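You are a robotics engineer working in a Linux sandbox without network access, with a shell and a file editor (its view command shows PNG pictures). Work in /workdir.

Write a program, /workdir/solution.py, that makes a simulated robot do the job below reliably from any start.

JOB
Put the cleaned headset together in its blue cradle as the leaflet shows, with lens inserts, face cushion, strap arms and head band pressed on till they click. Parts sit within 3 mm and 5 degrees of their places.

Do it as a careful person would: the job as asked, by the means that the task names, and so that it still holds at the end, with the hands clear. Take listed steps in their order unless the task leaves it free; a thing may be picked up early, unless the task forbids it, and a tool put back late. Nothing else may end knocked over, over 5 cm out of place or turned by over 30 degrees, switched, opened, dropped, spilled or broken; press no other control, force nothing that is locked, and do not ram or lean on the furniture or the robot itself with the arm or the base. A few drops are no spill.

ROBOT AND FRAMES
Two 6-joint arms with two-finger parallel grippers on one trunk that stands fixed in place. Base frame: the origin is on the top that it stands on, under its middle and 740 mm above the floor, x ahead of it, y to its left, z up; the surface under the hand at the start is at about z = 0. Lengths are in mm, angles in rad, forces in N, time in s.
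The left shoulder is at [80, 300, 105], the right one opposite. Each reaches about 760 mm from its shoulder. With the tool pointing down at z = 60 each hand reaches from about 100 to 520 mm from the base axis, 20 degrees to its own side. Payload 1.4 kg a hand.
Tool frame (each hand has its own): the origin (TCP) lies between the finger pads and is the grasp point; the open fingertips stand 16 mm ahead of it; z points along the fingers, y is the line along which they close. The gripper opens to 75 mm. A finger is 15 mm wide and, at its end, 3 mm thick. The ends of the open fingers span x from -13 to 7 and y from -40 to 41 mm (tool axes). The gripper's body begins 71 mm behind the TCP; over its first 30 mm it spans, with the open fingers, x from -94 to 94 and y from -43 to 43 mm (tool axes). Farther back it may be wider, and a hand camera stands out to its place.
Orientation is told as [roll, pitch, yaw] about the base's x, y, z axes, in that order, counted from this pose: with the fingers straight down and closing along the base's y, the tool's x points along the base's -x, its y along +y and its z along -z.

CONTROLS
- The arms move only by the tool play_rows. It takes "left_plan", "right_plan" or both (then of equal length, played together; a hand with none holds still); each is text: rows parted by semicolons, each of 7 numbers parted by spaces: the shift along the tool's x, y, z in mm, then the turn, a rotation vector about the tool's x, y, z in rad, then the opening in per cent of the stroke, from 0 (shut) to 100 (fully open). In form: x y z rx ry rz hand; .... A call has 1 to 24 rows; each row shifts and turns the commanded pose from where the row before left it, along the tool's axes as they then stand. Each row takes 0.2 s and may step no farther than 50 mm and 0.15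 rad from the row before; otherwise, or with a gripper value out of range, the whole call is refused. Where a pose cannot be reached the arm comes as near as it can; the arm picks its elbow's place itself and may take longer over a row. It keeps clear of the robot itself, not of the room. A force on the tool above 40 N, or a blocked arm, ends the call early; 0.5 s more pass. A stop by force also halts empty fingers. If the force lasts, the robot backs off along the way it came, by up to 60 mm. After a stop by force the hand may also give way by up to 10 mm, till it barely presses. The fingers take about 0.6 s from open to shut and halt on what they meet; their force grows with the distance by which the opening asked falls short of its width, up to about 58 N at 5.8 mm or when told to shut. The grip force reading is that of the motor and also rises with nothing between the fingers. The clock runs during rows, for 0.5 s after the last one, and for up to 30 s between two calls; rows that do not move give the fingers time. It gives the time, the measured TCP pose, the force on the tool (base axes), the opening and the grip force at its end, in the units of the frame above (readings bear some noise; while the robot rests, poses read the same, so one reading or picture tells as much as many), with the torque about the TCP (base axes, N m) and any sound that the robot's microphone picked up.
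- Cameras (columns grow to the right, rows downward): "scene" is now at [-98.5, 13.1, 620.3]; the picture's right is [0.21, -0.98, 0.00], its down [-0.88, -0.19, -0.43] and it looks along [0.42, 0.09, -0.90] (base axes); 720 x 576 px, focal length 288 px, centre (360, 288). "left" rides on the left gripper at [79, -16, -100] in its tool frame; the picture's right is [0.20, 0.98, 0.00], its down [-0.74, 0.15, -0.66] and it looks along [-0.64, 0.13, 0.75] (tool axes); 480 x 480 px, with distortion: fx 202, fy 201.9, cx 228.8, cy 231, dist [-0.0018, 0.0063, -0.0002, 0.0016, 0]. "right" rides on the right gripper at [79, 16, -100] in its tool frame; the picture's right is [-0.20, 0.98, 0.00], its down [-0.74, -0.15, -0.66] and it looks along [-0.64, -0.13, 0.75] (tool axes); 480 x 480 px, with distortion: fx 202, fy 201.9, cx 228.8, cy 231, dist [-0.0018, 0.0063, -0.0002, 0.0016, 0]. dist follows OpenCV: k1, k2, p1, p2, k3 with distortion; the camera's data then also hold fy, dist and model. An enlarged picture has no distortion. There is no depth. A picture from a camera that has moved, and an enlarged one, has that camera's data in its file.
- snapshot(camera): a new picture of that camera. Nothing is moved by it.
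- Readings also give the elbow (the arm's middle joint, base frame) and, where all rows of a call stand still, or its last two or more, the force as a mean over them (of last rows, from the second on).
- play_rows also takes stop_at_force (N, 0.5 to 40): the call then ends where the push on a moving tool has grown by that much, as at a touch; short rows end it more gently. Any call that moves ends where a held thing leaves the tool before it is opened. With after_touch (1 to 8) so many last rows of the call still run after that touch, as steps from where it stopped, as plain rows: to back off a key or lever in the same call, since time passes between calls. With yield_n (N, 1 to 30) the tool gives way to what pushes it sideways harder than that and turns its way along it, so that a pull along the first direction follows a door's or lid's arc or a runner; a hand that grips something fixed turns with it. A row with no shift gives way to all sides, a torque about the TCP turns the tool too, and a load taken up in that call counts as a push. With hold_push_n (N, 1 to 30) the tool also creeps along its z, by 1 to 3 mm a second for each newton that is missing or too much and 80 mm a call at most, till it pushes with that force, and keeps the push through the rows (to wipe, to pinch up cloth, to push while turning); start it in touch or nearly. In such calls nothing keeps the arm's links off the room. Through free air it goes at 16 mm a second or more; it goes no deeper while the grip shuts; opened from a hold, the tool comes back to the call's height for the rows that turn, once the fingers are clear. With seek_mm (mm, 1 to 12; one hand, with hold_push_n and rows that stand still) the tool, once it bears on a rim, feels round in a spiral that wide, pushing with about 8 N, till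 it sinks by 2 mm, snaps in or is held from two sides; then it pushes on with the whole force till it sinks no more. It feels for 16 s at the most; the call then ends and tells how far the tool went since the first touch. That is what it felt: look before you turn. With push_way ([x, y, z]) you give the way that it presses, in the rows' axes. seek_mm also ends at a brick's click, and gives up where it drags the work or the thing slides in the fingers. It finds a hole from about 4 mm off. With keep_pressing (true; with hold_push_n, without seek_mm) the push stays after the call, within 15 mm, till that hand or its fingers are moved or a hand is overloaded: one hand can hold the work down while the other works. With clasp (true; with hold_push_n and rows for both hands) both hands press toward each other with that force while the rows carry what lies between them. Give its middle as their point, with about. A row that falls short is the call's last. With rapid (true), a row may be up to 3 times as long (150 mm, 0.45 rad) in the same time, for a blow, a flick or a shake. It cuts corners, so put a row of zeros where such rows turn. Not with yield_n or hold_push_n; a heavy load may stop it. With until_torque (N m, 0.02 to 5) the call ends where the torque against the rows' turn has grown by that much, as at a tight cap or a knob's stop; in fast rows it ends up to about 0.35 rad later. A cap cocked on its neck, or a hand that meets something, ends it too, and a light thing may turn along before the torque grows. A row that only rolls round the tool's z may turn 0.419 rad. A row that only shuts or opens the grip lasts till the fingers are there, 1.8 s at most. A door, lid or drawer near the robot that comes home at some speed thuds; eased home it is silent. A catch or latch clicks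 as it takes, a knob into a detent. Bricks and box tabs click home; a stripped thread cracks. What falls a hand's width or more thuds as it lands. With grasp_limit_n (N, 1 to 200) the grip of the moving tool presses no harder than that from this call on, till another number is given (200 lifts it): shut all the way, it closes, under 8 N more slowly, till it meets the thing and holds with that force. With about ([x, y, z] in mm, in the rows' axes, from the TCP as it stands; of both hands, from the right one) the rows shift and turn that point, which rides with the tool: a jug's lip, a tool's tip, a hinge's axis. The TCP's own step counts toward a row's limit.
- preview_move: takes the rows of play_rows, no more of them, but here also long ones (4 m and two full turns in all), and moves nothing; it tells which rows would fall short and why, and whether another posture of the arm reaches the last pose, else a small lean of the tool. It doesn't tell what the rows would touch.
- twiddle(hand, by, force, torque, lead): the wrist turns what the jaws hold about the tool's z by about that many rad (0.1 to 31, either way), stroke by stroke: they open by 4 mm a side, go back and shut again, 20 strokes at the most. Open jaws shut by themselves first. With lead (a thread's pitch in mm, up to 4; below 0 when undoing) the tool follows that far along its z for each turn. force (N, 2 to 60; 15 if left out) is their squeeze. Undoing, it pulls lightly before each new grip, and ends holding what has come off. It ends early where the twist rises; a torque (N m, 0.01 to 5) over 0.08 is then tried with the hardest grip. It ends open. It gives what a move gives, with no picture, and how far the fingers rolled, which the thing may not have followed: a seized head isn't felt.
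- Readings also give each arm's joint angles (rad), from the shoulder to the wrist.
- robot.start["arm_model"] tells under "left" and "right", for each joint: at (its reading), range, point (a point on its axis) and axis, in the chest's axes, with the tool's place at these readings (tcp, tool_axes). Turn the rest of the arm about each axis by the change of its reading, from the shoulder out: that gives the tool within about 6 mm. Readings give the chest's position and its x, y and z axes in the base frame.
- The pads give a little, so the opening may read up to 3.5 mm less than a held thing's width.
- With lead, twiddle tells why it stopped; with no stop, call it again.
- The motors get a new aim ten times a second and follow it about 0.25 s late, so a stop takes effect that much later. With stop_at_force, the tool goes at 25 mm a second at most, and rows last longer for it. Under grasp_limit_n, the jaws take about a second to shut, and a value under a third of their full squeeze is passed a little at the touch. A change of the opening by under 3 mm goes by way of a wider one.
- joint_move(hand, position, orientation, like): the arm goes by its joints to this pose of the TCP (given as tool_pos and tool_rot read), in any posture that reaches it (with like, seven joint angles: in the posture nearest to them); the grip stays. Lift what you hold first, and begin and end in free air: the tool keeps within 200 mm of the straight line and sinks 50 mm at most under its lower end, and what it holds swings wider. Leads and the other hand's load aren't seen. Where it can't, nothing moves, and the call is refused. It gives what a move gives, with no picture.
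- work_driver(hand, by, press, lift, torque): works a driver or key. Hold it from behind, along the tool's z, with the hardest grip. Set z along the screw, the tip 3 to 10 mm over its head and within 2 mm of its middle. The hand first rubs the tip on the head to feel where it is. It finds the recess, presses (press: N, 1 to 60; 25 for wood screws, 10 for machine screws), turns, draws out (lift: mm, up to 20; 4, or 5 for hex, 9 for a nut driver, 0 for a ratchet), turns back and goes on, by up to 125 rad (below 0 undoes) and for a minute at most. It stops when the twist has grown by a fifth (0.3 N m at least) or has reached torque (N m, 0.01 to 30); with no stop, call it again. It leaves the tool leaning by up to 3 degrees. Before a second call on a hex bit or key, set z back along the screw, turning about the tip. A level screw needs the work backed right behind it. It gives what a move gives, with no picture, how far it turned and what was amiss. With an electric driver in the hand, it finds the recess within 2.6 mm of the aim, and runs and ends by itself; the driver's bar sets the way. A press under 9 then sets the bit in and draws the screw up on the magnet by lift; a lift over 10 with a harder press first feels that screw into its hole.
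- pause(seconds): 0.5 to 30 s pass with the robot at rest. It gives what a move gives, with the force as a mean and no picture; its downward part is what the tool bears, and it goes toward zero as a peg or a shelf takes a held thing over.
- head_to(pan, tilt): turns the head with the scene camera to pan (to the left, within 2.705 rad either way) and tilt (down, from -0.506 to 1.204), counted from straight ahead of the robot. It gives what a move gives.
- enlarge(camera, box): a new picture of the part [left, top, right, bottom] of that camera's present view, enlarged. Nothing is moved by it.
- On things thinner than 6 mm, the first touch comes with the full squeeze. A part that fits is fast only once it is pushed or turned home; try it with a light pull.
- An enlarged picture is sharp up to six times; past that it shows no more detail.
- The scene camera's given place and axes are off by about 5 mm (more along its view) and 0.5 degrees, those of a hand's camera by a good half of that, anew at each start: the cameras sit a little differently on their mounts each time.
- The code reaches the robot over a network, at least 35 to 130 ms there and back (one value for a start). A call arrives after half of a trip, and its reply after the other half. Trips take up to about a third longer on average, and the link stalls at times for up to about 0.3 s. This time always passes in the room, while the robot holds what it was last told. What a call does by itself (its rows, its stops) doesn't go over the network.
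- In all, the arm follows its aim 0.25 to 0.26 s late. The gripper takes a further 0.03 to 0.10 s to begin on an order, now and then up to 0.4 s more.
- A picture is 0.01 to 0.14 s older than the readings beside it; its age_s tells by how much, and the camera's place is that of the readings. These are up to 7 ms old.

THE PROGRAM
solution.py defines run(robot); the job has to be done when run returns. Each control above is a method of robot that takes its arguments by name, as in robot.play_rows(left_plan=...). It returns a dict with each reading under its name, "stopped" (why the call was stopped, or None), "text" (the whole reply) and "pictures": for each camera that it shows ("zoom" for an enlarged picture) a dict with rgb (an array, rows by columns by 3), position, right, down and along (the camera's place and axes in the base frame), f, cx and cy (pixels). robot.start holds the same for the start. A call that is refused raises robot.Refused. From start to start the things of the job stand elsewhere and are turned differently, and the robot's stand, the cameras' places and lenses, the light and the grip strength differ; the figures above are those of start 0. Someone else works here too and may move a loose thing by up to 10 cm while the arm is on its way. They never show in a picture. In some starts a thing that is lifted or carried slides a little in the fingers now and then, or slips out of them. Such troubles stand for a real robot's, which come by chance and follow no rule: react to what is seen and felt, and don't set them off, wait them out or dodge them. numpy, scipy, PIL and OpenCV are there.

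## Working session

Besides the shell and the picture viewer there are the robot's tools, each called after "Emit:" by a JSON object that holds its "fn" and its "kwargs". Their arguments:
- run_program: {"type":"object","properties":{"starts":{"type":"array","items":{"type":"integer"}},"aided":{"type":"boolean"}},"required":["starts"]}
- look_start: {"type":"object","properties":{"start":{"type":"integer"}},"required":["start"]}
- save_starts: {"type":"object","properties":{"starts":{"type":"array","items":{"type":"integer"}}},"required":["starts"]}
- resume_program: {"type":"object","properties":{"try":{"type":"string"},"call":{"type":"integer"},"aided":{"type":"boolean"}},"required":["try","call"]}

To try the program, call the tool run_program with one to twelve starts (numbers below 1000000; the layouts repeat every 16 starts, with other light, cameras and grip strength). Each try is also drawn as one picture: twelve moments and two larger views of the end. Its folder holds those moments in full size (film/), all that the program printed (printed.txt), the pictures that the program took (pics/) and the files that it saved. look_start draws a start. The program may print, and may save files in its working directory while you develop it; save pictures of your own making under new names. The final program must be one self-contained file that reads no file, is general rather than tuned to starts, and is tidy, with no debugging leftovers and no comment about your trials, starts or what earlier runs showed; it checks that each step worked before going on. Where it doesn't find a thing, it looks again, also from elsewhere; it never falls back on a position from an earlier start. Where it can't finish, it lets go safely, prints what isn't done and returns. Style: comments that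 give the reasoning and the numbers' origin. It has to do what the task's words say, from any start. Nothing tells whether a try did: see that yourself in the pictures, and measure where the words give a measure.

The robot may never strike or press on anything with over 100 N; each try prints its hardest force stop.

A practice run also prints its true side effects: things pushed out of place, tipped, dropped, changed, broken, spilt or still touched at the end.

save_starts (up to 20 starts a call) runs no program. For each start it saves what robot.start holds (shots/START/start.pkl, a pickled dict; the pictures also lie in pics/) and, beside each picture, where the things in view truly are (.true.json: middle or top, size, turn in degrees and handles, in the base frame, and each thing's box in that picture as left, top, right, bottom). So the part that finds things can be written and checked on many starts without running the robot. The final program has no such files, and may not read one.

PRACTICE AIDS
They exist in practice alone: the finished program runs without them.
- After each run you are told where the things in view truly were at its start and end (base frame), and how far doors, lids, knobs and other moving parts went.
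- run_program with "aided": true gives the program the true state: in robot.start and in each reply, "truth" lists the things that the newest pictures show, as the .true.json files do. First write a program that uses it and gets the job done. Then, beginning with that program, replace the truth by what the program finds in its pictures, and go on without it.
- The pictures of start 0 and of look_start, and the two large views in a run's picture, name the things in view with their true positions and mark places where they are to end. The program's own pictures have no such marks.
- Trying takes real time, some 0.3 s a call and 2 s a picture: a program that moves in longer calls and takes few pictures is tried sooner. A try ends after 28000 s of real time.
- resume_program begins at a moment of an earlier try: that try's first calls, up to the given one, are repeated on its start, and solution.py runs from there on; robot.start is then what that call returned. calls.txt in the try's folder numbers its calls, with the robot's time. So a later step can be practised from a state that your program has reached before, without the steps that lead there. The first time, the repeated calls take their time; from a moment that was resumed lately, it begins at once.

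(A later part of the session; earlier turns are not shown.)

```bash
cd /workdir; cut -c1-210 runs/013_start10/printed.txt | head -150
```

```text
  fit [1] gri98 [ 0.8  1.  -0.5 -0.   0.1  0.1]
  fit [2] gri100 [-0.4  1.2 -0.2 -0.  -0.   0. ]
 look_round head for ['cradle', 'head band', 'strap arm', 'strap arm', 'face cushion', 'spacer frame', 'lens insert', 'lens insert']
  confirm [3] head cradle [91, 76] [309.1  48.1  -0.  -89.7] from guess 4
  fit [4] lea96 [ 0.4 26.5 -0.  -0.   0.   0. ]
  confirm [5] head head band [92] [ 369.9 -351.4   -0.   -26.6] from guess 8
  confirm [6] head strap arm [58, 80, 78, 34, 59, 48] [ 315.5 -164.2    8.   -63.9] from guess 9
  confirm [7] head strap arm [56, 75, 73, 31, 57, 49] [ 340.3 -214.4    8.   -63.9] from guess 7
  confirm [8] head face cushion [99, 84] [ 435.2 -171.2    0.   -87.9] from guess 1
  confirm [9] head spacer frame [93, 80] [ 407.8  299.4    0.  -101.1] from guess 4
  confirm [10] head lens insert [98] [459.9 117.2  -0.  151.6] from guess 1
  confirm [11] head lens insert [96] [188.7 182.3  -0.  151.7] from guess 2
  confirm [12] head slotted block [91] [ 328.3 -189.4   -0.   -63.6] from guess 0
  sight [13]  1 cra86 vis84 ban0 arm89 arm0 cus79 ins98 ins83 blo88 | [ 6.  -0.8  1.4  0.6  1.7 -0.4] 
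  sight [14]  1 cra90 vis83 fra95 ins88 | [-1.4  3.2 -3.2  1.  -2.7 -2.5] 
  confirm [15] head head band [93] [ 369.9 -351.4   -0.   -26.6] from guess 1
  confirm [16] head strap arm [89] [ 315.3 -164.1    8.   -63.7] from guess 1
  confirm [17] head strap arm [90] [ 340.3 -214.4    8.   -63.5] from guess 0
  confirm [18] head face cushion [99] [ 435.1 -171.2    0.   -87.9] from guess 1
  confirm [19] head spacer frame [93] [ 407.8  299.4    0.1 -101. ] from guess 1
  confirm [20] head lens insert [97] [460.1 117.1  -0.  150.5] from guess 1
  confirm [21] head lens insert [93] [188.7 182.4  -0.  155.6] from guess 1
== lens insert [188.7 182.4 155.6] left w 46 lean 0 seat [313.4  16.   53.1 -89.7] t 39.9 real 45
  sight [22]  1 ins91 | [-2.  -1.4 -2.8 -0.3 -0.3  0.2] 
  sight [23]  1 ins89 | [-0.   0.  -0.  -0.2 -0.2  0.1] 
  sight [24]  1 ins89 | [-0.   0.   0.2 -0.   0.   0. ] 
  feel [25]  1 ins75 | [0. 0. 0. 0. 0. 0.] [ 0.2  1.2 -0.3 -0.3 -0.1 -0.2]
 held 44.4 off plan [-0.1  0.3 -0.5  0.  -0.3 -0. ]
  sight [26]  2 cra91 vis92 cus100 fra0 ins0 ins100 | [-3.7 -1.3  1.1 -0.7 -0.2 -0.3] [ 0.1  0.   0.2 -0.1  0.8 -0. ]
  sight [27]  2 cra96 vis91 fra0 ins0 ins85 | [ 0.3 -0.1 -0.9  0.   0.3 -0.2] [-0.2  0.   0.6  0.2  0.8  0.1]
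  sight [28, 29]  2 cra95/94 vis83/85 fra0 ins0 ins85/77 | [-0.7 -0.1  0.5 -0.  -0.3  0. ] [ 0.1 -0.  -0.2 -0.1  0.1  0. ]
   miss 0.5 10.9 F [-0.7, 0.6, 1.2]
  sight [30, 31]  2 cra94/94 vis83/84 fra0 ins0 ins85/81 | [ 0.5  0.1  0.  -0.1  0.1 -0. ] [-0.2 -0.   0.2 -0.  -0.1  0. ]
   miss 0.7 0.3 F [2.7, -0.9, 2.1]
 fit_on  off [ 0.6 -0.2  0.3  0.1  0.   0. ] F [2.7, -0.9, 2.1] clicks 0 t 84.0
  >> 86.1 heard snap
 press  off [ 1.1  0.5 -1.8  0.2 -0.2  0. ] F [3.0, 0.9, 4.9] clicks 1 t 86.1
  confirm [32] head head band [93] [ 369.9 -351.3   -0.   -26.6] from guess 0
  confirm [33] head strap arm [91] [ 315.3 -164.1    8.   -63.6] from guess 0
  confirm [34] head strap arm [90] [ 340.3 -214.3    8.   -63.5] from guess 0
  confirm [35] head face cushion [99] [ 435.1 -171.2    0.   -87.9] from guess 0
  confirm [36] head spacer frame [93] [ 407.8  299.4    0.1 -101. ] from guess 0
  confirm [37] head lens insert [96] [460.  117.1  -0.  148.4] from guess 0
== lens insert [460.  117.1 148.4] left w 46 lean 0 seat [312.9  80.1  53.1 -89.7] t 99.2 real 105
  sight [38]  1 ins98 | [ 2.5  1.5 -2.8 -0.1 -1.5 -0.2] 
  sight [39]  1 ins95 | [-0.   0.3  0.1 -0.2  0.  -0. ] 
  sight [40]  1 ins88 | [ 0.  -0.3  0.1 -0.  -0.1 -0. ] 
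  feel [41]  1 ins82 | [0. 0. 0. 0. 0. 0.] [ 0.3  0.  -0.7 -0.2 -0.2 -0.1]
 held 44.0 off plan [ 0.6  0.4  0.3 -0.2 -0.2 -1.2]
  sight [42]  2 cra94 vis92 ban0 arm0 arm0 cus0 ins84 blo0 ins86 | [ 1.2  0.1  3.4 -0.5 -0.1  0.1] [ 0.1 -0.   0.  -0.1  0.2 -0. ]
  sight [43]  2 cra97 vis95 ban0 arm0 arm0 cus0 ins83 blo0 ins77 | [-1.9 -1.1 -1.3 -0.2 -0.2  0. ] [-0.  -0.1 -0.4 -0.  -0.3  0.1]
  sight [44, 45]  2 cra96/93 vis95/84 arm0 arm0 cus0 ins96/80 blo0 ins79/93 | [ 0.7 -1.2  0.5  0.3  0.2  0. ] [ 0.5 -0.  -0.5  0.3  0.3 -0. ]
   miss 1.3 10.8 F [-0.3, -0.9, -1.3]
  sight [46, 47]  2 cra97/93 vis94/83 arm0 arm0 cus0 ins89/80 blo0 ins77/91 | [-0.6  0.8  0.1 -0.  -0.2 -0.2] [-0. -0.  0. -0.  0.  0.]
   miss 0.9 11.0 F [1.0, -2.0, -1.8]
  sight [48, 49]  2 cra96/93 vis95/82 arm0 arm0 cus0 ins87/78 blo0 ins76/89 | [-0.2  0.1  0.2 -0.   0.   0. ] [ 0.  -0.  -0.1  0.1  0.1  0. ]
   miss 0.5 11.6 F [2.7, -1.9, -0.6]
  sight [50, 51]  2 cra95/93 vis94/83 ban0 arm0 arm0 cus0 ins0/90 blo0 ins78/91 | [ 1.1 -0.1 -0.2 -0.1  0.3  0.1] [-0.1  0.   0.1 -0.1 -0.1 -0. ]
   miss 0.6 1.3 F [5.2, -6.5, 1.8]
 fit_on  off [ 0.5 -0.3  1.3  0.2  0.3 -0.3] F [5.2, -6.5, 1.8] clicks 0 t 158.7
  >> 160.8 heard snap
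 press  off [ 0.6 -0.  -0.5  0.2  0.  -0.3] F [6.7, -7.4, 4.9] clicks 1 t 160.8
  confirm [52] head head band [92] [ 370.  -351.4   -0.   -26.6] from guess 0
  confirm [53] head strap arm [91] [ 315.3 -164.1    8.   -63.6] from guess 0
  confirm [54] head strap arm [89] [ 340.3 -214.3    8.   -63.4] from guess 0
  confirm [55] head face cushion [98] [ 435.2 -171.2    0.   -88. ] from guess 0
  confirm [56] head spacer frame [93] [ 407.7  299.4    0.1 -101. ] from guess 0
== spacer frame [ 407.7  299.4 -101. ] left w 7.7 lean 0 seat [309.1  48.1  53.1 -89.7] t 173.9 real 185
  sight [57]  1 cra0 fra84 | [-2.6  0.2  0.3  0.1  0.1 -0.1] 
  sight [58]  1 fra88 | [-1.   0.8 -0.3  0.   0.  -0. ] 
  sight [59]  1 fra84 | [ 0.2 -0.4 -0.6 -0.1 -0.   0. ] 
  feel [60]  1 fra85 | [0. 0. 0. 0. 0. 0.] [-0.2 -0.1 -1.1  0.2  0.   1. ]
 held 7.0 off plan [-0.7  0.1 -1.2  0.2 -0.1 -0. ]
  sight [61]  2 cra86 vis90 ban0 arm0 arm0 cus92 ins96 ins95 blo96 fra85 | [ 2.   0.9 -0.2  0.2  0.2 -0. ] [ 0.2  0.1 -0.4 -0.3 -0.2  0.1]
  sight [62]  2 cra93 vis82 arm0 arm0 cus0 ins97 ins92 blo0 fra88 | [-1.2  0.8  0.1 -0.1 -0.4 -0.1] [ 0.1  0.  -0.  -0.1  0.  -0. ]
  sight [63, 64]  2 cra92/94 vis84/80 arm0 arm0 cus0 ins95/90 ins96/78 blo0 fra87/91 | [ 0.5 -0.9  0.4  0.1  0.2 -0. ] [-0.2 -0.1  0.5  0.2  0.3  0.1]
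   miss 1.3 20.1 F [-2.5, 3.2, -2.3]
  sight [65, 66]  2 cra90/92 vis80/83 arm0 arm0 cus0 ins93/90 ins95/80 blo0 fra84/91 | [-0.3  0.4 -0.1 -0.2  0.  -0. ] [-0.  -0.  -0.  -0.1 -0.   0. ]
   miss 0.8 20.9 F [-4.4, 3.4, -2.6]
  sight [67, 68]  2 cra90/92 vis80/82 arm0 arm0 cus0 ins94/90 ins94/79 blo0 fra87/92 | [-0.3 -0.3  0.2  0.   0.  -0.1] [ 0.1  0.1  0.1  0.1 -0.  -0. ]
   miss 1.0 21.0 F [-0.9, 1.0, -0.3]
  sight [69, 70]  2 cra91/93 vis81/82 arm0 arm0 cus0 ins94/88 ins94/79 blo0 fra87/92 | [-0.5  0.5  0.1 -0.1 -0.1  0.1] [ 0. -0. -0. -0. -0. -0.]
   miss 1.3 20.9 F [-1.5, 1.4, -1.7]
  sight [71, 72]  2 cra90/94 vis79/75 arm0 arm0 cus0 ins92/90 ins100/81 blo0 fra86/88 | [ 0.  -1.8  0.5  0.3  0.2  0.2] [ 0.  -0.   0.1  0.1 -0.   0. ]
   miss 0.7 10.0 F [7.8, -7.8, 1.5]
  sight [73, 74]  2 cra93/93 vis78/78 arm0 arm0 cus0 ins90/91 ins100/81 blo0 fra84/92 | [-0.1 -0.5 -0.2 -0.   0.  -0.1] [-0.   0.  -0.1 -0.1 -0.   0. ]
   miss 0.7 0.9 F [5.9, -7.1, 3.0]
 fit_on  off [-0.2 -0.3  0.5 -0.1  0.2 -0.2] F [5.9, -7.1, 3.0] clicks 0 t 238.1
  confirm [75] head head band [92] [ 370.  -351.4   -0.   -26.6] from guess 0
  confirm [76] head strap arm [91] [ 315.4 -164.1    8.   -63.6] from guess 0
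  confirm [77] head strap arm [89] [ 340.4 -214.3    8.   -63.4] from guess 0
  confirm [78] head face cushion [98] [ 435.2 -171.2    0.   -88. ] from guess 0
== face cushion [ 435.2 -171.2  -88. ] right w 12.6 lean 15 seat [309.2  47.8  63.2 -89.7] t 252.9 real 263
  sight [79]  1 cra96 vis0 cus88 fra0 ins0 ins0 blo88 | [16.2 -1.   5.5  0.1 -0.6  0.5] 
  sight [80]  1 cra94 vis0 cus84 blo79 | [-0.5 -0.2  0.7  0.1 -0.4  0. ] 
  sight [81]  1 cra100 vis0 cus87 blo83 | [ 0.   0.   0.2 -0.   0.   0.1] 
  feel [82]  1 cus87 | [0. 0. 0. 0. 0. 0.] [ 0.4 -0.3 -0.6  0.1 -0.  -0. ]
 held 11.1 off plan [-0.  -0.3 -1.  -0.2 -0.1 -0.3]
  sight [83]  2 cra85 vis87 fra84 ins94 ins76 cus86 | [-3.9  4.5  3.9 -0.   0.3 -0.5] [ 0.1  0.  -0.5  0.3  0.   0.2]
  sight [84]  2 cra93 vis75 fra86 ins88 ins92 cus86 | [-0.  -0.5  0.1  0.1  0.3  0. ] [-0.1 -0.  -0.4  0.3 -0.1 -0. ]
  sight [85, 86]  2 cra94/93 vis81/72 fra76/96 ins86/78 ins88/75 cus78/94 | [ 0.6  0.   1.2  0.1  0.2 -0.1] [ 0.2  0.3  0.6 -0.3 -0.   0.4]
   miss 0.4 7.6 F [1.0, 1.3, -3.3]
  sight [87, 88]  2 cra91/95 vis83/72 fra91/97 ins90/76 ins83/72 cus83/96 | [-0.6 -0.2 -0.7 -0.1  0.2  0.1] [ 0.   0.   0.2  0.3 -0.   0.1]
   miss 0.9 1.9 F [6.8, 7.4, 3.8]
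 fit_on  off [ 0.4 -0.3  1.6  0.  -0.2 -0.4] F [6.8, 7.4, 3.8] clicks 0 t 294.2
  >> 296.5 heard snap
 press  off [-0.  -0.1  0.5  0.3 -0.2 -0.4] F [7.8, 9.7, 7.3] clicks 1 t 296.5
  confirm [89] head head band [92] [ 369.9 -351.4   -0.   -26.6] from guess 0
  confirm [90] head strap arm [89] [ 315.4 -164.1    8.   -63.8] from guess 0
  confirm [91] head strap arm [90] [ 340.4 -214.3    8.   -63.9] from guess 0
== strap arm [ 340.4 -214.3  -63.9] right w 6 lean 28 seat [309.5 -43.5  23.  -89.7] t 311.1 real 320
  sight [92]  1 arm89 arm90 blo52 | [ 2.  -6.3 -4.9  0.2  0.6  0.1] 
  sight [93]  1 arm93 arm87 blo46 | [ 0.8  0.6  0.6 -0.2 -0.   0.1] 
  sight [94]  1 arm98 arm91 blo49 | [ 0.4  0.2  0.4 -0.  -0.1 -0. ] 
  feel [95]  1 arm97 | [0. 0. 0. 0. 0. 0.] [-0.3 -0.6 -0.4 -0.2  0.   0.1]
 held 5.2 off plan [ 0.6 -0.3 -0.8 -0.1  0.2  0. ]
  sight [96]  2 cra97 vis90 arm97 cus85 fra94 ins93 ins89 blo92 arm92 | [ 4.5  4.4 -1.1  0.2 -0.5 -0.7] [-0.1  0.1 -0.2 -0.1  0.1 -0.3]
  sight [97]  2 cra97 vis95 arm96 cus94 fra100 ins91 ins87 blo81 arm94 | [-0.9 -0.1  0.5  0.1 -0.1  0.2] [ 0.  -0.1  0.  -0.  -0.  -0.1]
  sight [98]  2 cra100 vis77 cus92 fra94 ins91 ins90 blo81 arm94 | [-1.7 -0.1  1.8 -0.3  0.4  0.2] [ 0.   0.1  0.2  0.1 -0.  -0.2]
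  sight [99, 100]  2 cra100/92 vis79/75 cus90/98 fra91/93 ins91/91 ins93/94 blo86 arm96/0 | [ 0.3 -0.2  0.4  0.1  0.2 -0.1] [0.  0.1 0.  0.  1.2 0.2]
   miss 3.2 31.8 F [2.7, 2.9, 1.9]
  sight [101, 102]  2 cra100/92 vis80/73 cus90/98 fra93/95 ins92/90 ins91/94 blo90 arm94/0 | [ 0.2 -0.   0.2  0.   0.2  0.1] [-0.1 -0.1  0.2 -0.  -1.1 -0.3]
   miss 2.2 31.9 F [0.9, 1.8, 1.8]
  sight [103, 104]  2 cra100/92 vis82/72 cus94/98 fra93/96 ins93/89 ins93/95 blo80 arm94/0 | [-0.7 -0.8 -0.1  0.1  0.   0.1] [-0.1 -0.   0.1 -0.  -0.  -0.1]
   miss 1.5 33.3 F [-2.4, -2.3, -1.5]
  sight [105, 106]  2 cra100/93 vis82/72 cus96/98 fra97/96 ins92/89 ins94/95 blo80 arm89/0 | [-0.4 -0.4  0.1  0.   0.   0.1] [-0.   0.   0.1  0.1  0.  -0. ]
   miss 0.7 33.3 F [-1.1, -0.4, 0.1]
  sight [107, 108]  2 cra100/94 vis78/73 cus94/98 fra88/95 ins94/88 ins94/92 blo86 arm96/0 | [-0.2 -0.2  0.7  0.2  0.1  0. ] [-0.  -0.1  0.   0.1 -0.1  0.2]
   miss 1.7 21.7 F [5.9, 4.6, 4.2]
  sight [109, 110]  2 cra92/94 vis77/76 cus89/98 fra89/94 ins93/88 ins94/92 blo87 arm94/0 | [-0.  -0.2 -0.1 -0.  -0.1  0.1] [-0.1 -0.   0.2  0.1 -0.1  0.2]
   miss 2.5 -0.6 F [3.9, 6.4, 3.5]
 fit_on FAIL off [ 0.4  2.5 -0.6  0.2 -0.1 -0.4] F [3.9, 6.4, 3.5] clicks 0 t 381.3
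the strap arm did not slip on
  sight [111]  2 cra97 vis94 arm97 cus80 fra0 ins96 ins91 blo85 arm93 | [-0.8 -0.3 -0.4 -0.   0.   0. ] [-0.  -0.2 -0.  -0.4  0.3  0.2]
  sight [112]  2 cra97 vis95 arm100 cus93 fra100 ins91 ins87 blo88 arm95 | [-0.3  0.9  1.   0.   0.2  0.3] [ 0.   0.1 -0.   0.1  0.  -0.2]
  sight [113]  2 cra100 vis79 cus87 fra92 ins91 ins92 blo95 arm96 | [-0.4 -0.6  0.9 -0.1  0.3  0.2] [-0.  -0.   0.1  0.   0.1 -0.2]
  sight [114, 115]  2 cra100/94 vis79/75 cus92/98 fra95/93 ins95/90 ins93/94 blo96 arm95/0 | [-0.4 -0.4  0.5  0.1  0.1  0. ] [-0.   0.1  0.1  0.  -0.  -0.1]
   miss 0.9 33.1 F [0.3, 0.7, 3.1]
  sight [116, 117]  2 cra100/94 vis79/75 cus95/98 fra90/94 ins93/91 ins91/94 blo81 arm94/0 | [-0.2 -0.3  0.4  0.   0.1 -0.1] [-0.1 -0.   0.1  0.   0.1  0.1]
   miss 0.6 32.3 F [0.3, 0.7, 2.0]
  sight [118, 119]  2 cra100/93 vis79/74 cus93/98 fra89/95 ins95/88 ins93/93 blo91 arm98/0 | [-0.6 -0.6  0.6  0.2  0.1  0. ] [-0.  -0.   0.1  0.1 -0.1  0.1]
   miss 2.3 21.8 F [4.5, 6.8, 4.5]
  sight [120, 121]  2 cra89/94 vis79/77 cus88/98 fra90/93 ins96/90 ins94/93 blo84 arm94/0 | [-0.2 -0.4  0.2  0.1 -0.   0.1] [-0.  -0.   0.1  0.1  0.1  0.1]
   miss 2.3 -0.8 F [4.2, 6.4, 3.0]
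 fit_on  off [ 0.5  2.3 -0.8 -0.   0.2 -0.6] F [4.2, 6.4, 3.0] clicks 0 t 415.6
  >> 417.8 heard snap
 press  off [ 0.9  1.8 -2.4 -0.2  0.  -0.5] F [3.7, 4.4, 3.9] clicks 1 t 417.8
  confirm [122] head head band [92] [ 370.1 -351.6   -0.   -26.6] from guess 0
  confirm [123] head strap arm [90] [ 316.1 -163.6    8.   -62.1] from guess 1
== strap arm [ 316.1 -163.6  -62.1] left w 22 lean 35 seat [309.4 139.5  23.2 -89.9] t 430.9 real 447
```

```bash
cd /workdir && wc -l src/*.py dev/hooks.py
```

```text
   73 src/10_poses.py
   88 src/20_kin.py
  237 src/30_shapes.py
  230 src/40_fit.py
  161 src/50_arm.py
   80 src/60_parts.py
   64 src/70_find.py
  185 src/75_scene.py
  188 src/77_plan.py
  242 src/80_job.py
   96 dev/hooks.py
 1644 total
```

```bash
cd /workdir && cat src/10_poses.py src/20_kin.py src/30_shapes.py
```

```text
import collections
import contextlib
import itertools

import cv2
import numpy as np
from scipy.linalg import block_diag
from scipy.spatial import cKDTree
from scipy.spatial.transform import Rotation

# ---------------------------------------------------------------------------
# Poses: 4 x 4 matrices, lengths in mm, angles in rad
# ---------------------------------------------------------------------------

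X, Y, Z = np.eye(3)
DOWN = np.diag([-1.0, 1, -1, 1])  # the tool at orientation [0, 0, 0]


def pose(place=(0, 0, 0), turn=(0, 0, 0)):
    """A pose from a place and a rotation vector."""
    T = np.eye(4)
    T[:3, :3] = cv2.Rodrigues(np.asarray(turn, float))[0]
    T[:3, 3] = place
    return T


def twist(T):
    """The place and the rotation vector of a pose, as six numbers."""
    return np.r_[T[:3, 3], Rotation.from_matrix(T[:3, :3]).as_rotvec()]


def inv(T):
    back = np.eye(4)
    back[:3, :3] = T[:3, :3].T
    back[:3, 3] = -T[:3, 3] @ T[:3, :3]
    return back


def apply(T, points):
    return np.asarray(points, float) @ T[:3, :3].T + T[:3, 3]


def raised(T, height):
    return pose(height * Z) @ T


def heading(T):
    return np.arctan2(T[1, 0], T[0, 0])


def norm(v):
    return np.linalg.norm(v, axis=-1)


class Frame:
    """A pose that rides on another one (on the base frame if there is none)."""

    def __init__(self, local, parent=None):
        self.local, self.parent = local, parent

    @property
    def world(self):
        return self.parent.world @ self.local if self.parent else self.local

    def lineage(self):
        return [self] + (self.parent.lineage() if self.parent else [])

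    def ride(self, parent):
        """Change the parent without moving."""
        self.local = inv(parent.world) @ self.world if parent else self.world
        self.parent = parent


# ---------------------------------------------------------------------------
# Kinematics and bulk of an arm. Link lengths and joint ranges are those of
# robot.start["arm_model"], without its third joint, which cannot move.
# ---------------------------------------------------------------------------

SIDES = {"left": 1, "right": -1}
LOWEST = np.array([-2.583, -1.536, 0.5, -1.536, 0.035, -2.059])  # the elbow stays 0.5 rad bent
HIGHEST = np.array([3.019, 2.059, 3.054, 1.536, 3.107, 2.059])
UPPER_ARM, FOREARM, WRIST, HAND = 264.0, (-60.0, 0, 245.0), 74.2, (44.0, 0, 166.1)
PAD = np.array([0, 0, 8.5])  # middle of the round fingertip: 16 mm less half the finger's width


def arm_base(side):
    return np.array([60.0, 300 * SIDES[side], 105])


def joint_frames(side, q):
    """The frame after each joint, the joint axes in those frames, and the tool's pose."""
    s = SIDES[side]
    axes = (-s * Z, Y, Y, Y, -s * X, -s * Z)
    offsets = (arm_base(side), 20 * X, UPPER_ARM * Z, FOREARM, WRIST * Z, 0 * Z)
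    T, frames = np.eye(4), []
    for axis, offset, angle in zip(axes, offsets, q - [0, 0, 0, 0, np.pi / 2, 0]):
        T = T @ pose(offset, axis * angle)
        frames.append(T)
    return frames, axes, T @ pose(HAND)


def forward(side, q):
    return joint_frames(side, q)[2]


def inverse(side, T):
    """Joint angles, elbow up. Beyond reach the elbow comes out straight, which is out of range."""
    s = SIDES[side]
    wrist = T[:3, 3] - T[:3, :3] @ HAND - arm_base(side)
    azimuth = np.arctan2(wrist[1], wrist[0])
    M = pose(turn=-azimuth * Z)[:3, :3] @ T[:3, :3]
    pitch = np.arctan2(M[0, 2], M[2, 2]) % (2 * np.pi)
    out = np.hypot(wrist[0], wrist[1]) - 20 - WRIST * np.sin(pitch)
    up = wrist[2] - WRIST * np.cos(pitch)
    forearm = norm(FOREARM)
    bend = np.arccos(np.clip((out ** 2 + up ** 2 - UPPER_ARM ** 2 - forearm ** 2) / (2 * UPPER_ARM * forearm), -1, 1))
    shoulder = np.arctan2(out, up) - np.arctan2(forearm * np.sin(bend), UPPER_ARM + forearm * np.cos(bend))
    elbow = bend - np.arctan2(FOREARM[0], FOREARM[2])
    return np.array([-s * azimuth, shoulder, elbow, pitch - shoulder - elbow,
                     np.pi / 2 + s * np.arcsin(np.clip(M[1, 2], -1, 1)), -s * np.arctan2(M[1, 0], M[1, 1])])


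def leeway(q):
    """How far the nearest joint is from the end of its range."""
    return min((q - LOWEST).min(), (HIGHEST - q).min())


def jacobian(side, q, point):
    """How a point that rides with the tool moves with each joint (3 x 6)."""
    frames, axes, _ = joint_frames(side, q)
    return np.array([np.cross(T[:3, :3] @ axis, point - T[:3, 3]) for T, axis in zip(frames, axes)]).T


# A finger is a wedge with a fin toward -x. Levels: z, least x, greatest x, thickness.
FINGER = ((14.5, -4, 4, 3), (9, -11, 7, 3.4), (2, -17, 7, 4.6), (-7, -24, 7, 7), (-18, -33, 7, 11),
          (-31, -44, 7, 16), (-45, -58, 9, 22), (-60, -92, 11, 26))


def hand_spheres(side, width):
    """The gripper as spheres (x, y, z, radius) in the tool frame."""
    spheres = [(x, way * (width + t) / 2, z, t / 2) for z, x0, x1, t in FINGER for way in (-1, 1)
               for x in np.linspace(x0 + t / 2, x1 - t / 2, 2 if z > 10 else 4)]
    spheres += [(x, y, -86, 22) for x in (-76, -44, -10) for y in (-26, 26)]
    lens_side = -16 * SIDES[side]
    spheres += [(-44, 0, -125, 36), (10, lens_side / 3, -125, 12), (35, lens_side / 2, -118, 12),
                (58, lens_side, -114, 12), (85, lens_side, -108, 22)]
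    return np.array(spheres, float)


# The links as spheres: joint frame, then x, y, z in it and the radius.
LINKS = ([(1, 0, 0, z, 48) for z in (70, 135, 200)] + [(2, 0, 0, 0, 55)]
         + [(2, -60, 0, z, 42) for z in (30, 85, 140, 195)] + [(3, 0, 0, 0, 48), (3, 0, 0, 40, 48), (4, 0, 0, 0, 48)])


def arm_spheres(side, q, hand):
    """The links and the given tool-frame spheres in the base frame."""
    frames, _, tool = joint_frames(side, q)
    links = np.array([np.r_[apply(frames[j], place), radius] for j, *place, radius in LINKS])
    return np.vstack([links, np.c_[apply(tool, hand[:, :3]), hand[:, 3]]])


# ---------------------------------------------------------------------------
# Shapes, as measured with the cameras. Each stands on z = 0 with its long
# side along x; the visor's nose notch and the rings' gaps face -y.
# ---------------------------------------------------------------------------

SHARP, SMOOTH, PLAIN = 2, 1, 0  # which edges of a solid show: creases too, its outline, none


def loft(rings, kind=SMOOTH):
    """A closed solid through rings of equally many points: vertices, triangles, kind."""
    rings = np.asarray(rings, float)
    count, n, _ = rings.shape
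    vertices = np.vstack([rings.reshape(-1, 3), rings[0].mean(0), rings[-1].mean(0)])
    i = np.arange(n)
    j = (i + 1) % n
    last = (count - 1) * n
    faces = [np.c_[j, i, np.full(n, count * n)], np.c_[i + last, j + last, np.full(n, count * n + 1)]]
    for a in range(0, last, n):
        faces += [np.c_[i + a, j + a, j + a + n], np.c_[i + a, j + a + n, i + a + n]]
    faces = np.vstack(faces)
    return vertices, faces if np.linalg.det(vertices[faces]).sum() > 0 else faces[:, ::-1], kind


def level(xy, z):
    return np.c_[xy, np.full(len(xy), float(z))]


def lathe(x, y, profile, n=28, kind=SMOOTH):
    """A round solid from (radius, z) pairs; the polygon is widened to the circle's mean radius."""
    a = np.arange(n) * 2 * np.pi / n
    circle = np.c_[np.cos(a), np.sin(a)] * (1 + (1 - np.cos(np.pi / n)) * 2 / 3)
    return loft([level(r * circle + [x, y], z) for r, z in profile], kind)


def disc(x, y, radius, z, n=28):
    """A round mark on a face: a glass, a hole, a screw head."""
    return lathe(x, y, [(radius, z + 0.05), (radius - 1, z + 0.1)], n)


def rounded(a, b, r, n):
    """The outline of a rectangle with half sides a, b and corners of radius r in n pieces."""
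    t = np.linspace(0, np.pi / 2, n + 1)
    return np.vstack([np.c_[sx * (a - r) + r * np.cos(t + u), sy * (b - r) + r * np.sin(t + u)]
                      for sx, sy, u in ((1, -1, -np.pi / 2), (1, 1, 0), (-1, 1, np.pi / 2), (-1, -1, np.pi))])


def box(x, y, a, b, z0, z1, fillet=0.0, kind=SMOOTH):
    if not fillet:
        return loft([level(np.array([[a, -b], [a, b], [-a, b], [-a, -b]]) + [x, y], z) for z in (z0, z1)], kind)
    near = 0.29 * fillet  # 1 - cos 45 degrees
    steps = [(fillet, z0), (near, z0 + near), (0, z0 + fillet), (0, z1 - fillet), (near, z1 - near), (fillet, z1)]
    return loft([level(rounded(a - d, b - d, max(fillet - d, 0.05), 2) + [x, y], z) for d, z in steps], kind)


def sweep(path, sections):
    """Rings from cross-sections (outward, z) along a level path."""
    d = np.diff(path, axis=0)
    d /= norm(d)[:, None]
    along = np.vstack([d[:1], d[1:] + d[:-1], d[-1:]])
    along /= norm(along)[:, None]
    return np.array([np.c_[p + np.outer(s[:, 0], [u[1], -u[0]]), s[:, 1]] for p, u, s in zip(path, along, sections)])


class Mesh:
    """Solids that can be drawn: which edges show from a camera, and what they hide."""

    def __init__(self, solids):
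        starts = np.cumsum([0] + [len(v) for v, _, _ in solids])
        self.vertices = np.vstack([v for v, _, _ in solids])
        self.faces = np.vstack([f + start for (_, f, _), start in zip(solids, starts)])
        corners = self.vertices[self.faces]
        cross = np.cross(corners[:, 1] - corners[:, 0], corners[:, 2] - corners[:, 0])
        self.areas = norm(cross) / 2
        self.normals = cross / (2 * self.areas[:, None] + 1e-12)
        # Each edge belongs to two faces, so sorting pairs them up.
        edges = np.sort(self.faces[:, [0, 1, 1, 2, 2, 0]].reshape(-1, 2), axis=1)
        order = np.lexsort(edges.T)
        pairs = (order // 3).reshape(-1, 2)
        kinds = np.concatenate([np.full(len(f), kind) for _, f, kind in solids])[pairs[:, 0]]
        flatness = (self.normals[pairs[:, 0]] * self.normals[pairs[:, 1]]).sum(1)
        keep = (flatness < 0.99999) & (kinds != PLAIN)
        self.edges, self.pairs = edges[order[::2]][keep], pairs[keep]
        self.creases = ((flatness < 0.5) & (kinds == SHARP))[keep]

    def surface(self, count):
        """Points strewn evenly over the faces."""
        rng = np.random.default_rng(0)
        total = np.cumsum(self.areas)
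        faces = self.faces[np.searchsorted(total, (np.arange(count) + 0.5) / count * total[-1])]
        return (self.vertices[faces] * rng.dirichlet(np.ones(3), count)[:, :, None]).sum(1)

    def facing(self, T):
        return ((inv(T)[:3, 3] - self.vertices[self.faces[:, 0]]) * self.normals).sum(1) > 0

    def nearness(self, T, rays):
        """1 / depth of the nearest face along each ray (x, y, 1), or 0. T is the pose in the camera."""
        corners = apply(T, self.vertices)[self.faces[self.facing(T)]]
        corners = corners[np.abs(np.linalg.det(corners)) > 1e-6]
        if not len(corners) or not len(rays):
            return np.zeros(len(rays))
        # A ray hits a triangle where it is a positive mix of the three corners.
        mix = np.linalg.inv(corners).astype(np.float32)
        rays = level(rays, 1).astype(np.float32)
        a, b, c = (rays @ mix[:, :, k].T for k in range(3))
        return np.where(np.minimum(np.minimum(a, b), c) >= 0, a + b + c, 0).max(1)

    def outline(self, T, spacing):
        """Points on the edges that face the camera, with their normals in the picture."""
        front = self.facing(T)[self.pairs]
        index = np.flatnonzero((front[:, 0] != front[:, 1]) | (front[:, 0] & self.creases))
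        ends = apply(T, self.vertices)[self.edges[index]]
        ahead = ends[:, :, 2].min(1) > 15
        index, ends = index[ahead], ends[ahead]
        span = np.diff(ends[:, :, :2] / ends[:, :, 2:], axis=1)[:, 0]
        length = np.minimum(norm(span), 3)
        total = np.cumsum(length)
        at = np.arange(spacing / 2, length.sum() - 1e-9, spacing)
        k = np.searchsorted(total, at)
        t = 1 - (total[k] - at) / length[k]
        t = t * ends[k, 0, 2] / (t * ends[k, 0, 2] + (1 - t) * ends[k, 1, 2])  # undo the perspective
        points = ends[k, 0] + t[:, None] * (ends[k, 1] - ends[k, 0])
        normals = span[k, ::-1] * [1, -1] / norm(span[k])[:, None]
        out = self.normals[self.pairs[index[k]]].sum(1) @ T[:3, :3].T
        inward = (normals * (out[:, :2] - out[:, 2:] * points[:, :2] / points[:, 2:])).sum(1) < 0
        normals[inward] *= -1
        return points, normals


PLATE, BARREL_TOP, PIN_TOP = 53.0, 61.0, 70.0  # heights on the visor, from the table
BARREL, PIN, SOCKET = (32.0, 4.0), 75.0, 91.5  # places on the visor, either side of its middle
SLOT, SLOT_FLOOR = 28.0, 8.0  # where the straps stand in their rack
BOTH = (-1, 1)


def cradle_shape():
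    solids = [box(0, 0, 115, 70, 0, 8, 1.5, SHARP)]
    for s, t in itertools.product(BOTH, BOTH):
        solids += [disc(s * 103, t * 58, 3.8, 9.2, 12), box(s * 40, t * 53.1, 12.7, 6.8, 6, 23.8, 1.5)]
    return Mesh(solids)


def visor_shape():
    def face(a, b, r, z):
        return level(np.vstack([rounded(a, b, r, 6), [[-18.6, -b], [-7.85, -24.3], [7.85, -24.3], [18.6, -b]]]), z)

    solids = [loft([face(84.9, 46, 29.5, z) for z in (8, 48.5)]),
              loft([face(82.8, 44.7, 29.2, z) for z in (49.5, PLATE)], SHARP)]
    for s in BOTH:
        x, y = s * BARREL[0], BARREL[1]
        solids += [lathe(x, y, [(18.9, PLATE), (18.9, 57), (17, BARREL_TOP)]), disc(x, y, 15.9, BARREL_TOP),
                   lathe(s * PIN, 0, [(2.9, PLATE), (2.9, PIN_TOP - 2), (1.9, PIN_TOP)], 10),
                   box(s * SOCKET, 0, 6.35, 14.3, 18, PLATE)]
    return Mesh(solids)


def lens_shape():
    return Mesh([lathe(0, 0, [(23, 0), (23, 12.2), (22, 13.2)], 36), disc(0, 0, 17.8, 13.2, 36)])


def open_ring(back=()):
    """The middle line of the spacer and the cushion, from one side of the gap round to the other."""
    corners = rounded(PIN, 37, 22, 4)
    return np.vstack([[[23, -37]], corners[:10], np.array([[x, 37] for x in back]).reshape(-1, 2),
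                      corners[10:], [[-23, -37]]])


def spacer_shape():
    path, wall, height = open_ring(), 3.83, 9.85
    solids = [loft(sweep(path, [np.array([[-wall, 0], [wall, 0], [wall, height], [-wall, height]])] * len(path)), SHARP)]
    for s in BOTH:
        solids += [lathe(s * PIN, 0, [(7.55, 0), (7.55, height + 0.02)], 16, SHARP), disc(s * PIN, 0, 3.3, height, 12)]
    return Mesh(solids)


def cushion_shape():
    def section(top):  # a hard base 8.1 mm high under a rounded pad of foam
        foam = top - 8.1
        half = np.array([[4.34, 0], [4.34, 8.1], [5.89, 8.4], [6.29, 8.1 + 0.27 * foam], [4.97, 8.1 + 0.92 * foam],
                         [2.64, 8.1 + 1.04 * foam]])
        return np.vstack([half, half[::-1] * [-1, 1]])

    tops = [21.4, 25.4, 27.4, 29.4, 30.4, 31.3, 31.8, 30.9, 30.1, 27.9, 25.8, 22.4, 21.3]
    ring = loft(sweep(open_ring((35, 15, -15, -35)), [section(top) for top in tops + tops[::-1]]))
    return Mesh([ring] + [lathe(s * PIN, 0, [(7.36, 0), (7.36, 9)], 16) for s in BOTH])


def strap_shape():
    def blade(*steps):
        return loft([level(rounded(a, b, 0.8, 2), z) for a, b, z in steps])

    return Mesh([blade((2, 9.5, 0), (3, 11, 2), (3, 11, 93)), box(0, 0, 6, 14, 92, 99, 1.2),
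                 blade((3, 11, 99), (3, 11, 118.3), (2, 9.3, 120))])


def band_shape():
    t = np.linspace(0, np.pi, 21)
    path = np.c_[91.7 * np.cos(t), 27.4 + 52.3 * np.sin(t)]
    arch = sweep(path, [np.array([[-1.8, -13.3], [1.8, -13.3], [1.8, 13.3], [-1.8, 13.3]])] * len(path))
    return Mesh([loft(arch[:, :, [0, 2, 1]]), box(0, 0, 30.9, 16.75, 70.85, 88.8, 3),
                 lathe(0, 0, [(11.95, 88.8), (11.95, 91.5)], 24)]
                + [box(s * SOCKET, 0, 6.5, 14.4, 0, 26.7) for s in BOTH])


def rack_shape():
    return Mesh([box(0, 0, 50, 25, 0, 8.2, kind=SHARP)] + [box(s * SLOT, 0, 11.6, 19.5, 8.2, 30.3, kind=SHARP) for s in BOTH])


def leaflet_shape():
    """A board that leans back from its front edge at y = 0."""
    return Mesh([loft([[[x, 0, 0], [x, 4, 0], [x, 141, 263], [x, 137, 265]] for x in (-210, 210)])])


def gripper_shape(width):
    """The gripper as its own camera sees it."""
    levels = ((16, -0.44, 1.16, 1.57, 1.94), (13, -8.05, 6.96, 2.12, 1.99), (-12.1, -27.2, 5.87, 7.57, 6.52),
              (-48, -56, 6.3, 22.2, 17.8))
    finger = np.array([[[x0, 0, z], [x1, 0, z], [x1, t1, z], [x0, t0, z]] for z, x0, x1, t1, t0 in levels])
    return Mesh([loft((finger + [0, width / 2, 0]) * [1, s, 1]) for s in BOTH]
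                + [box(-40, 0, 52, 80, -170, -47, kind=PLAIN)])


class Thing(Frame):
    """A shape at a pose.

    marks: (colour, points) pairs by which it is found. mixups: turns about z that its colours cannot tell apart.
    """

    def __init__(self, name, mesh, parent=None, marks=(), mixups=(0,)):
        super().__init__(np.eye(4), parent)
        self.name, self.mesh, self.marks, self.mixups = name, mesh, marks, mixups
        self.cloud = mesh.surface(int(min(mesh.areas.sum() / 5, 12000)))  # a point every 2 to 3 mm
        self.rests = [np.eye(4)]  # how it may rest on the table

    def corners(self):
        return apply(self.world, self.mesh.vertices)
```

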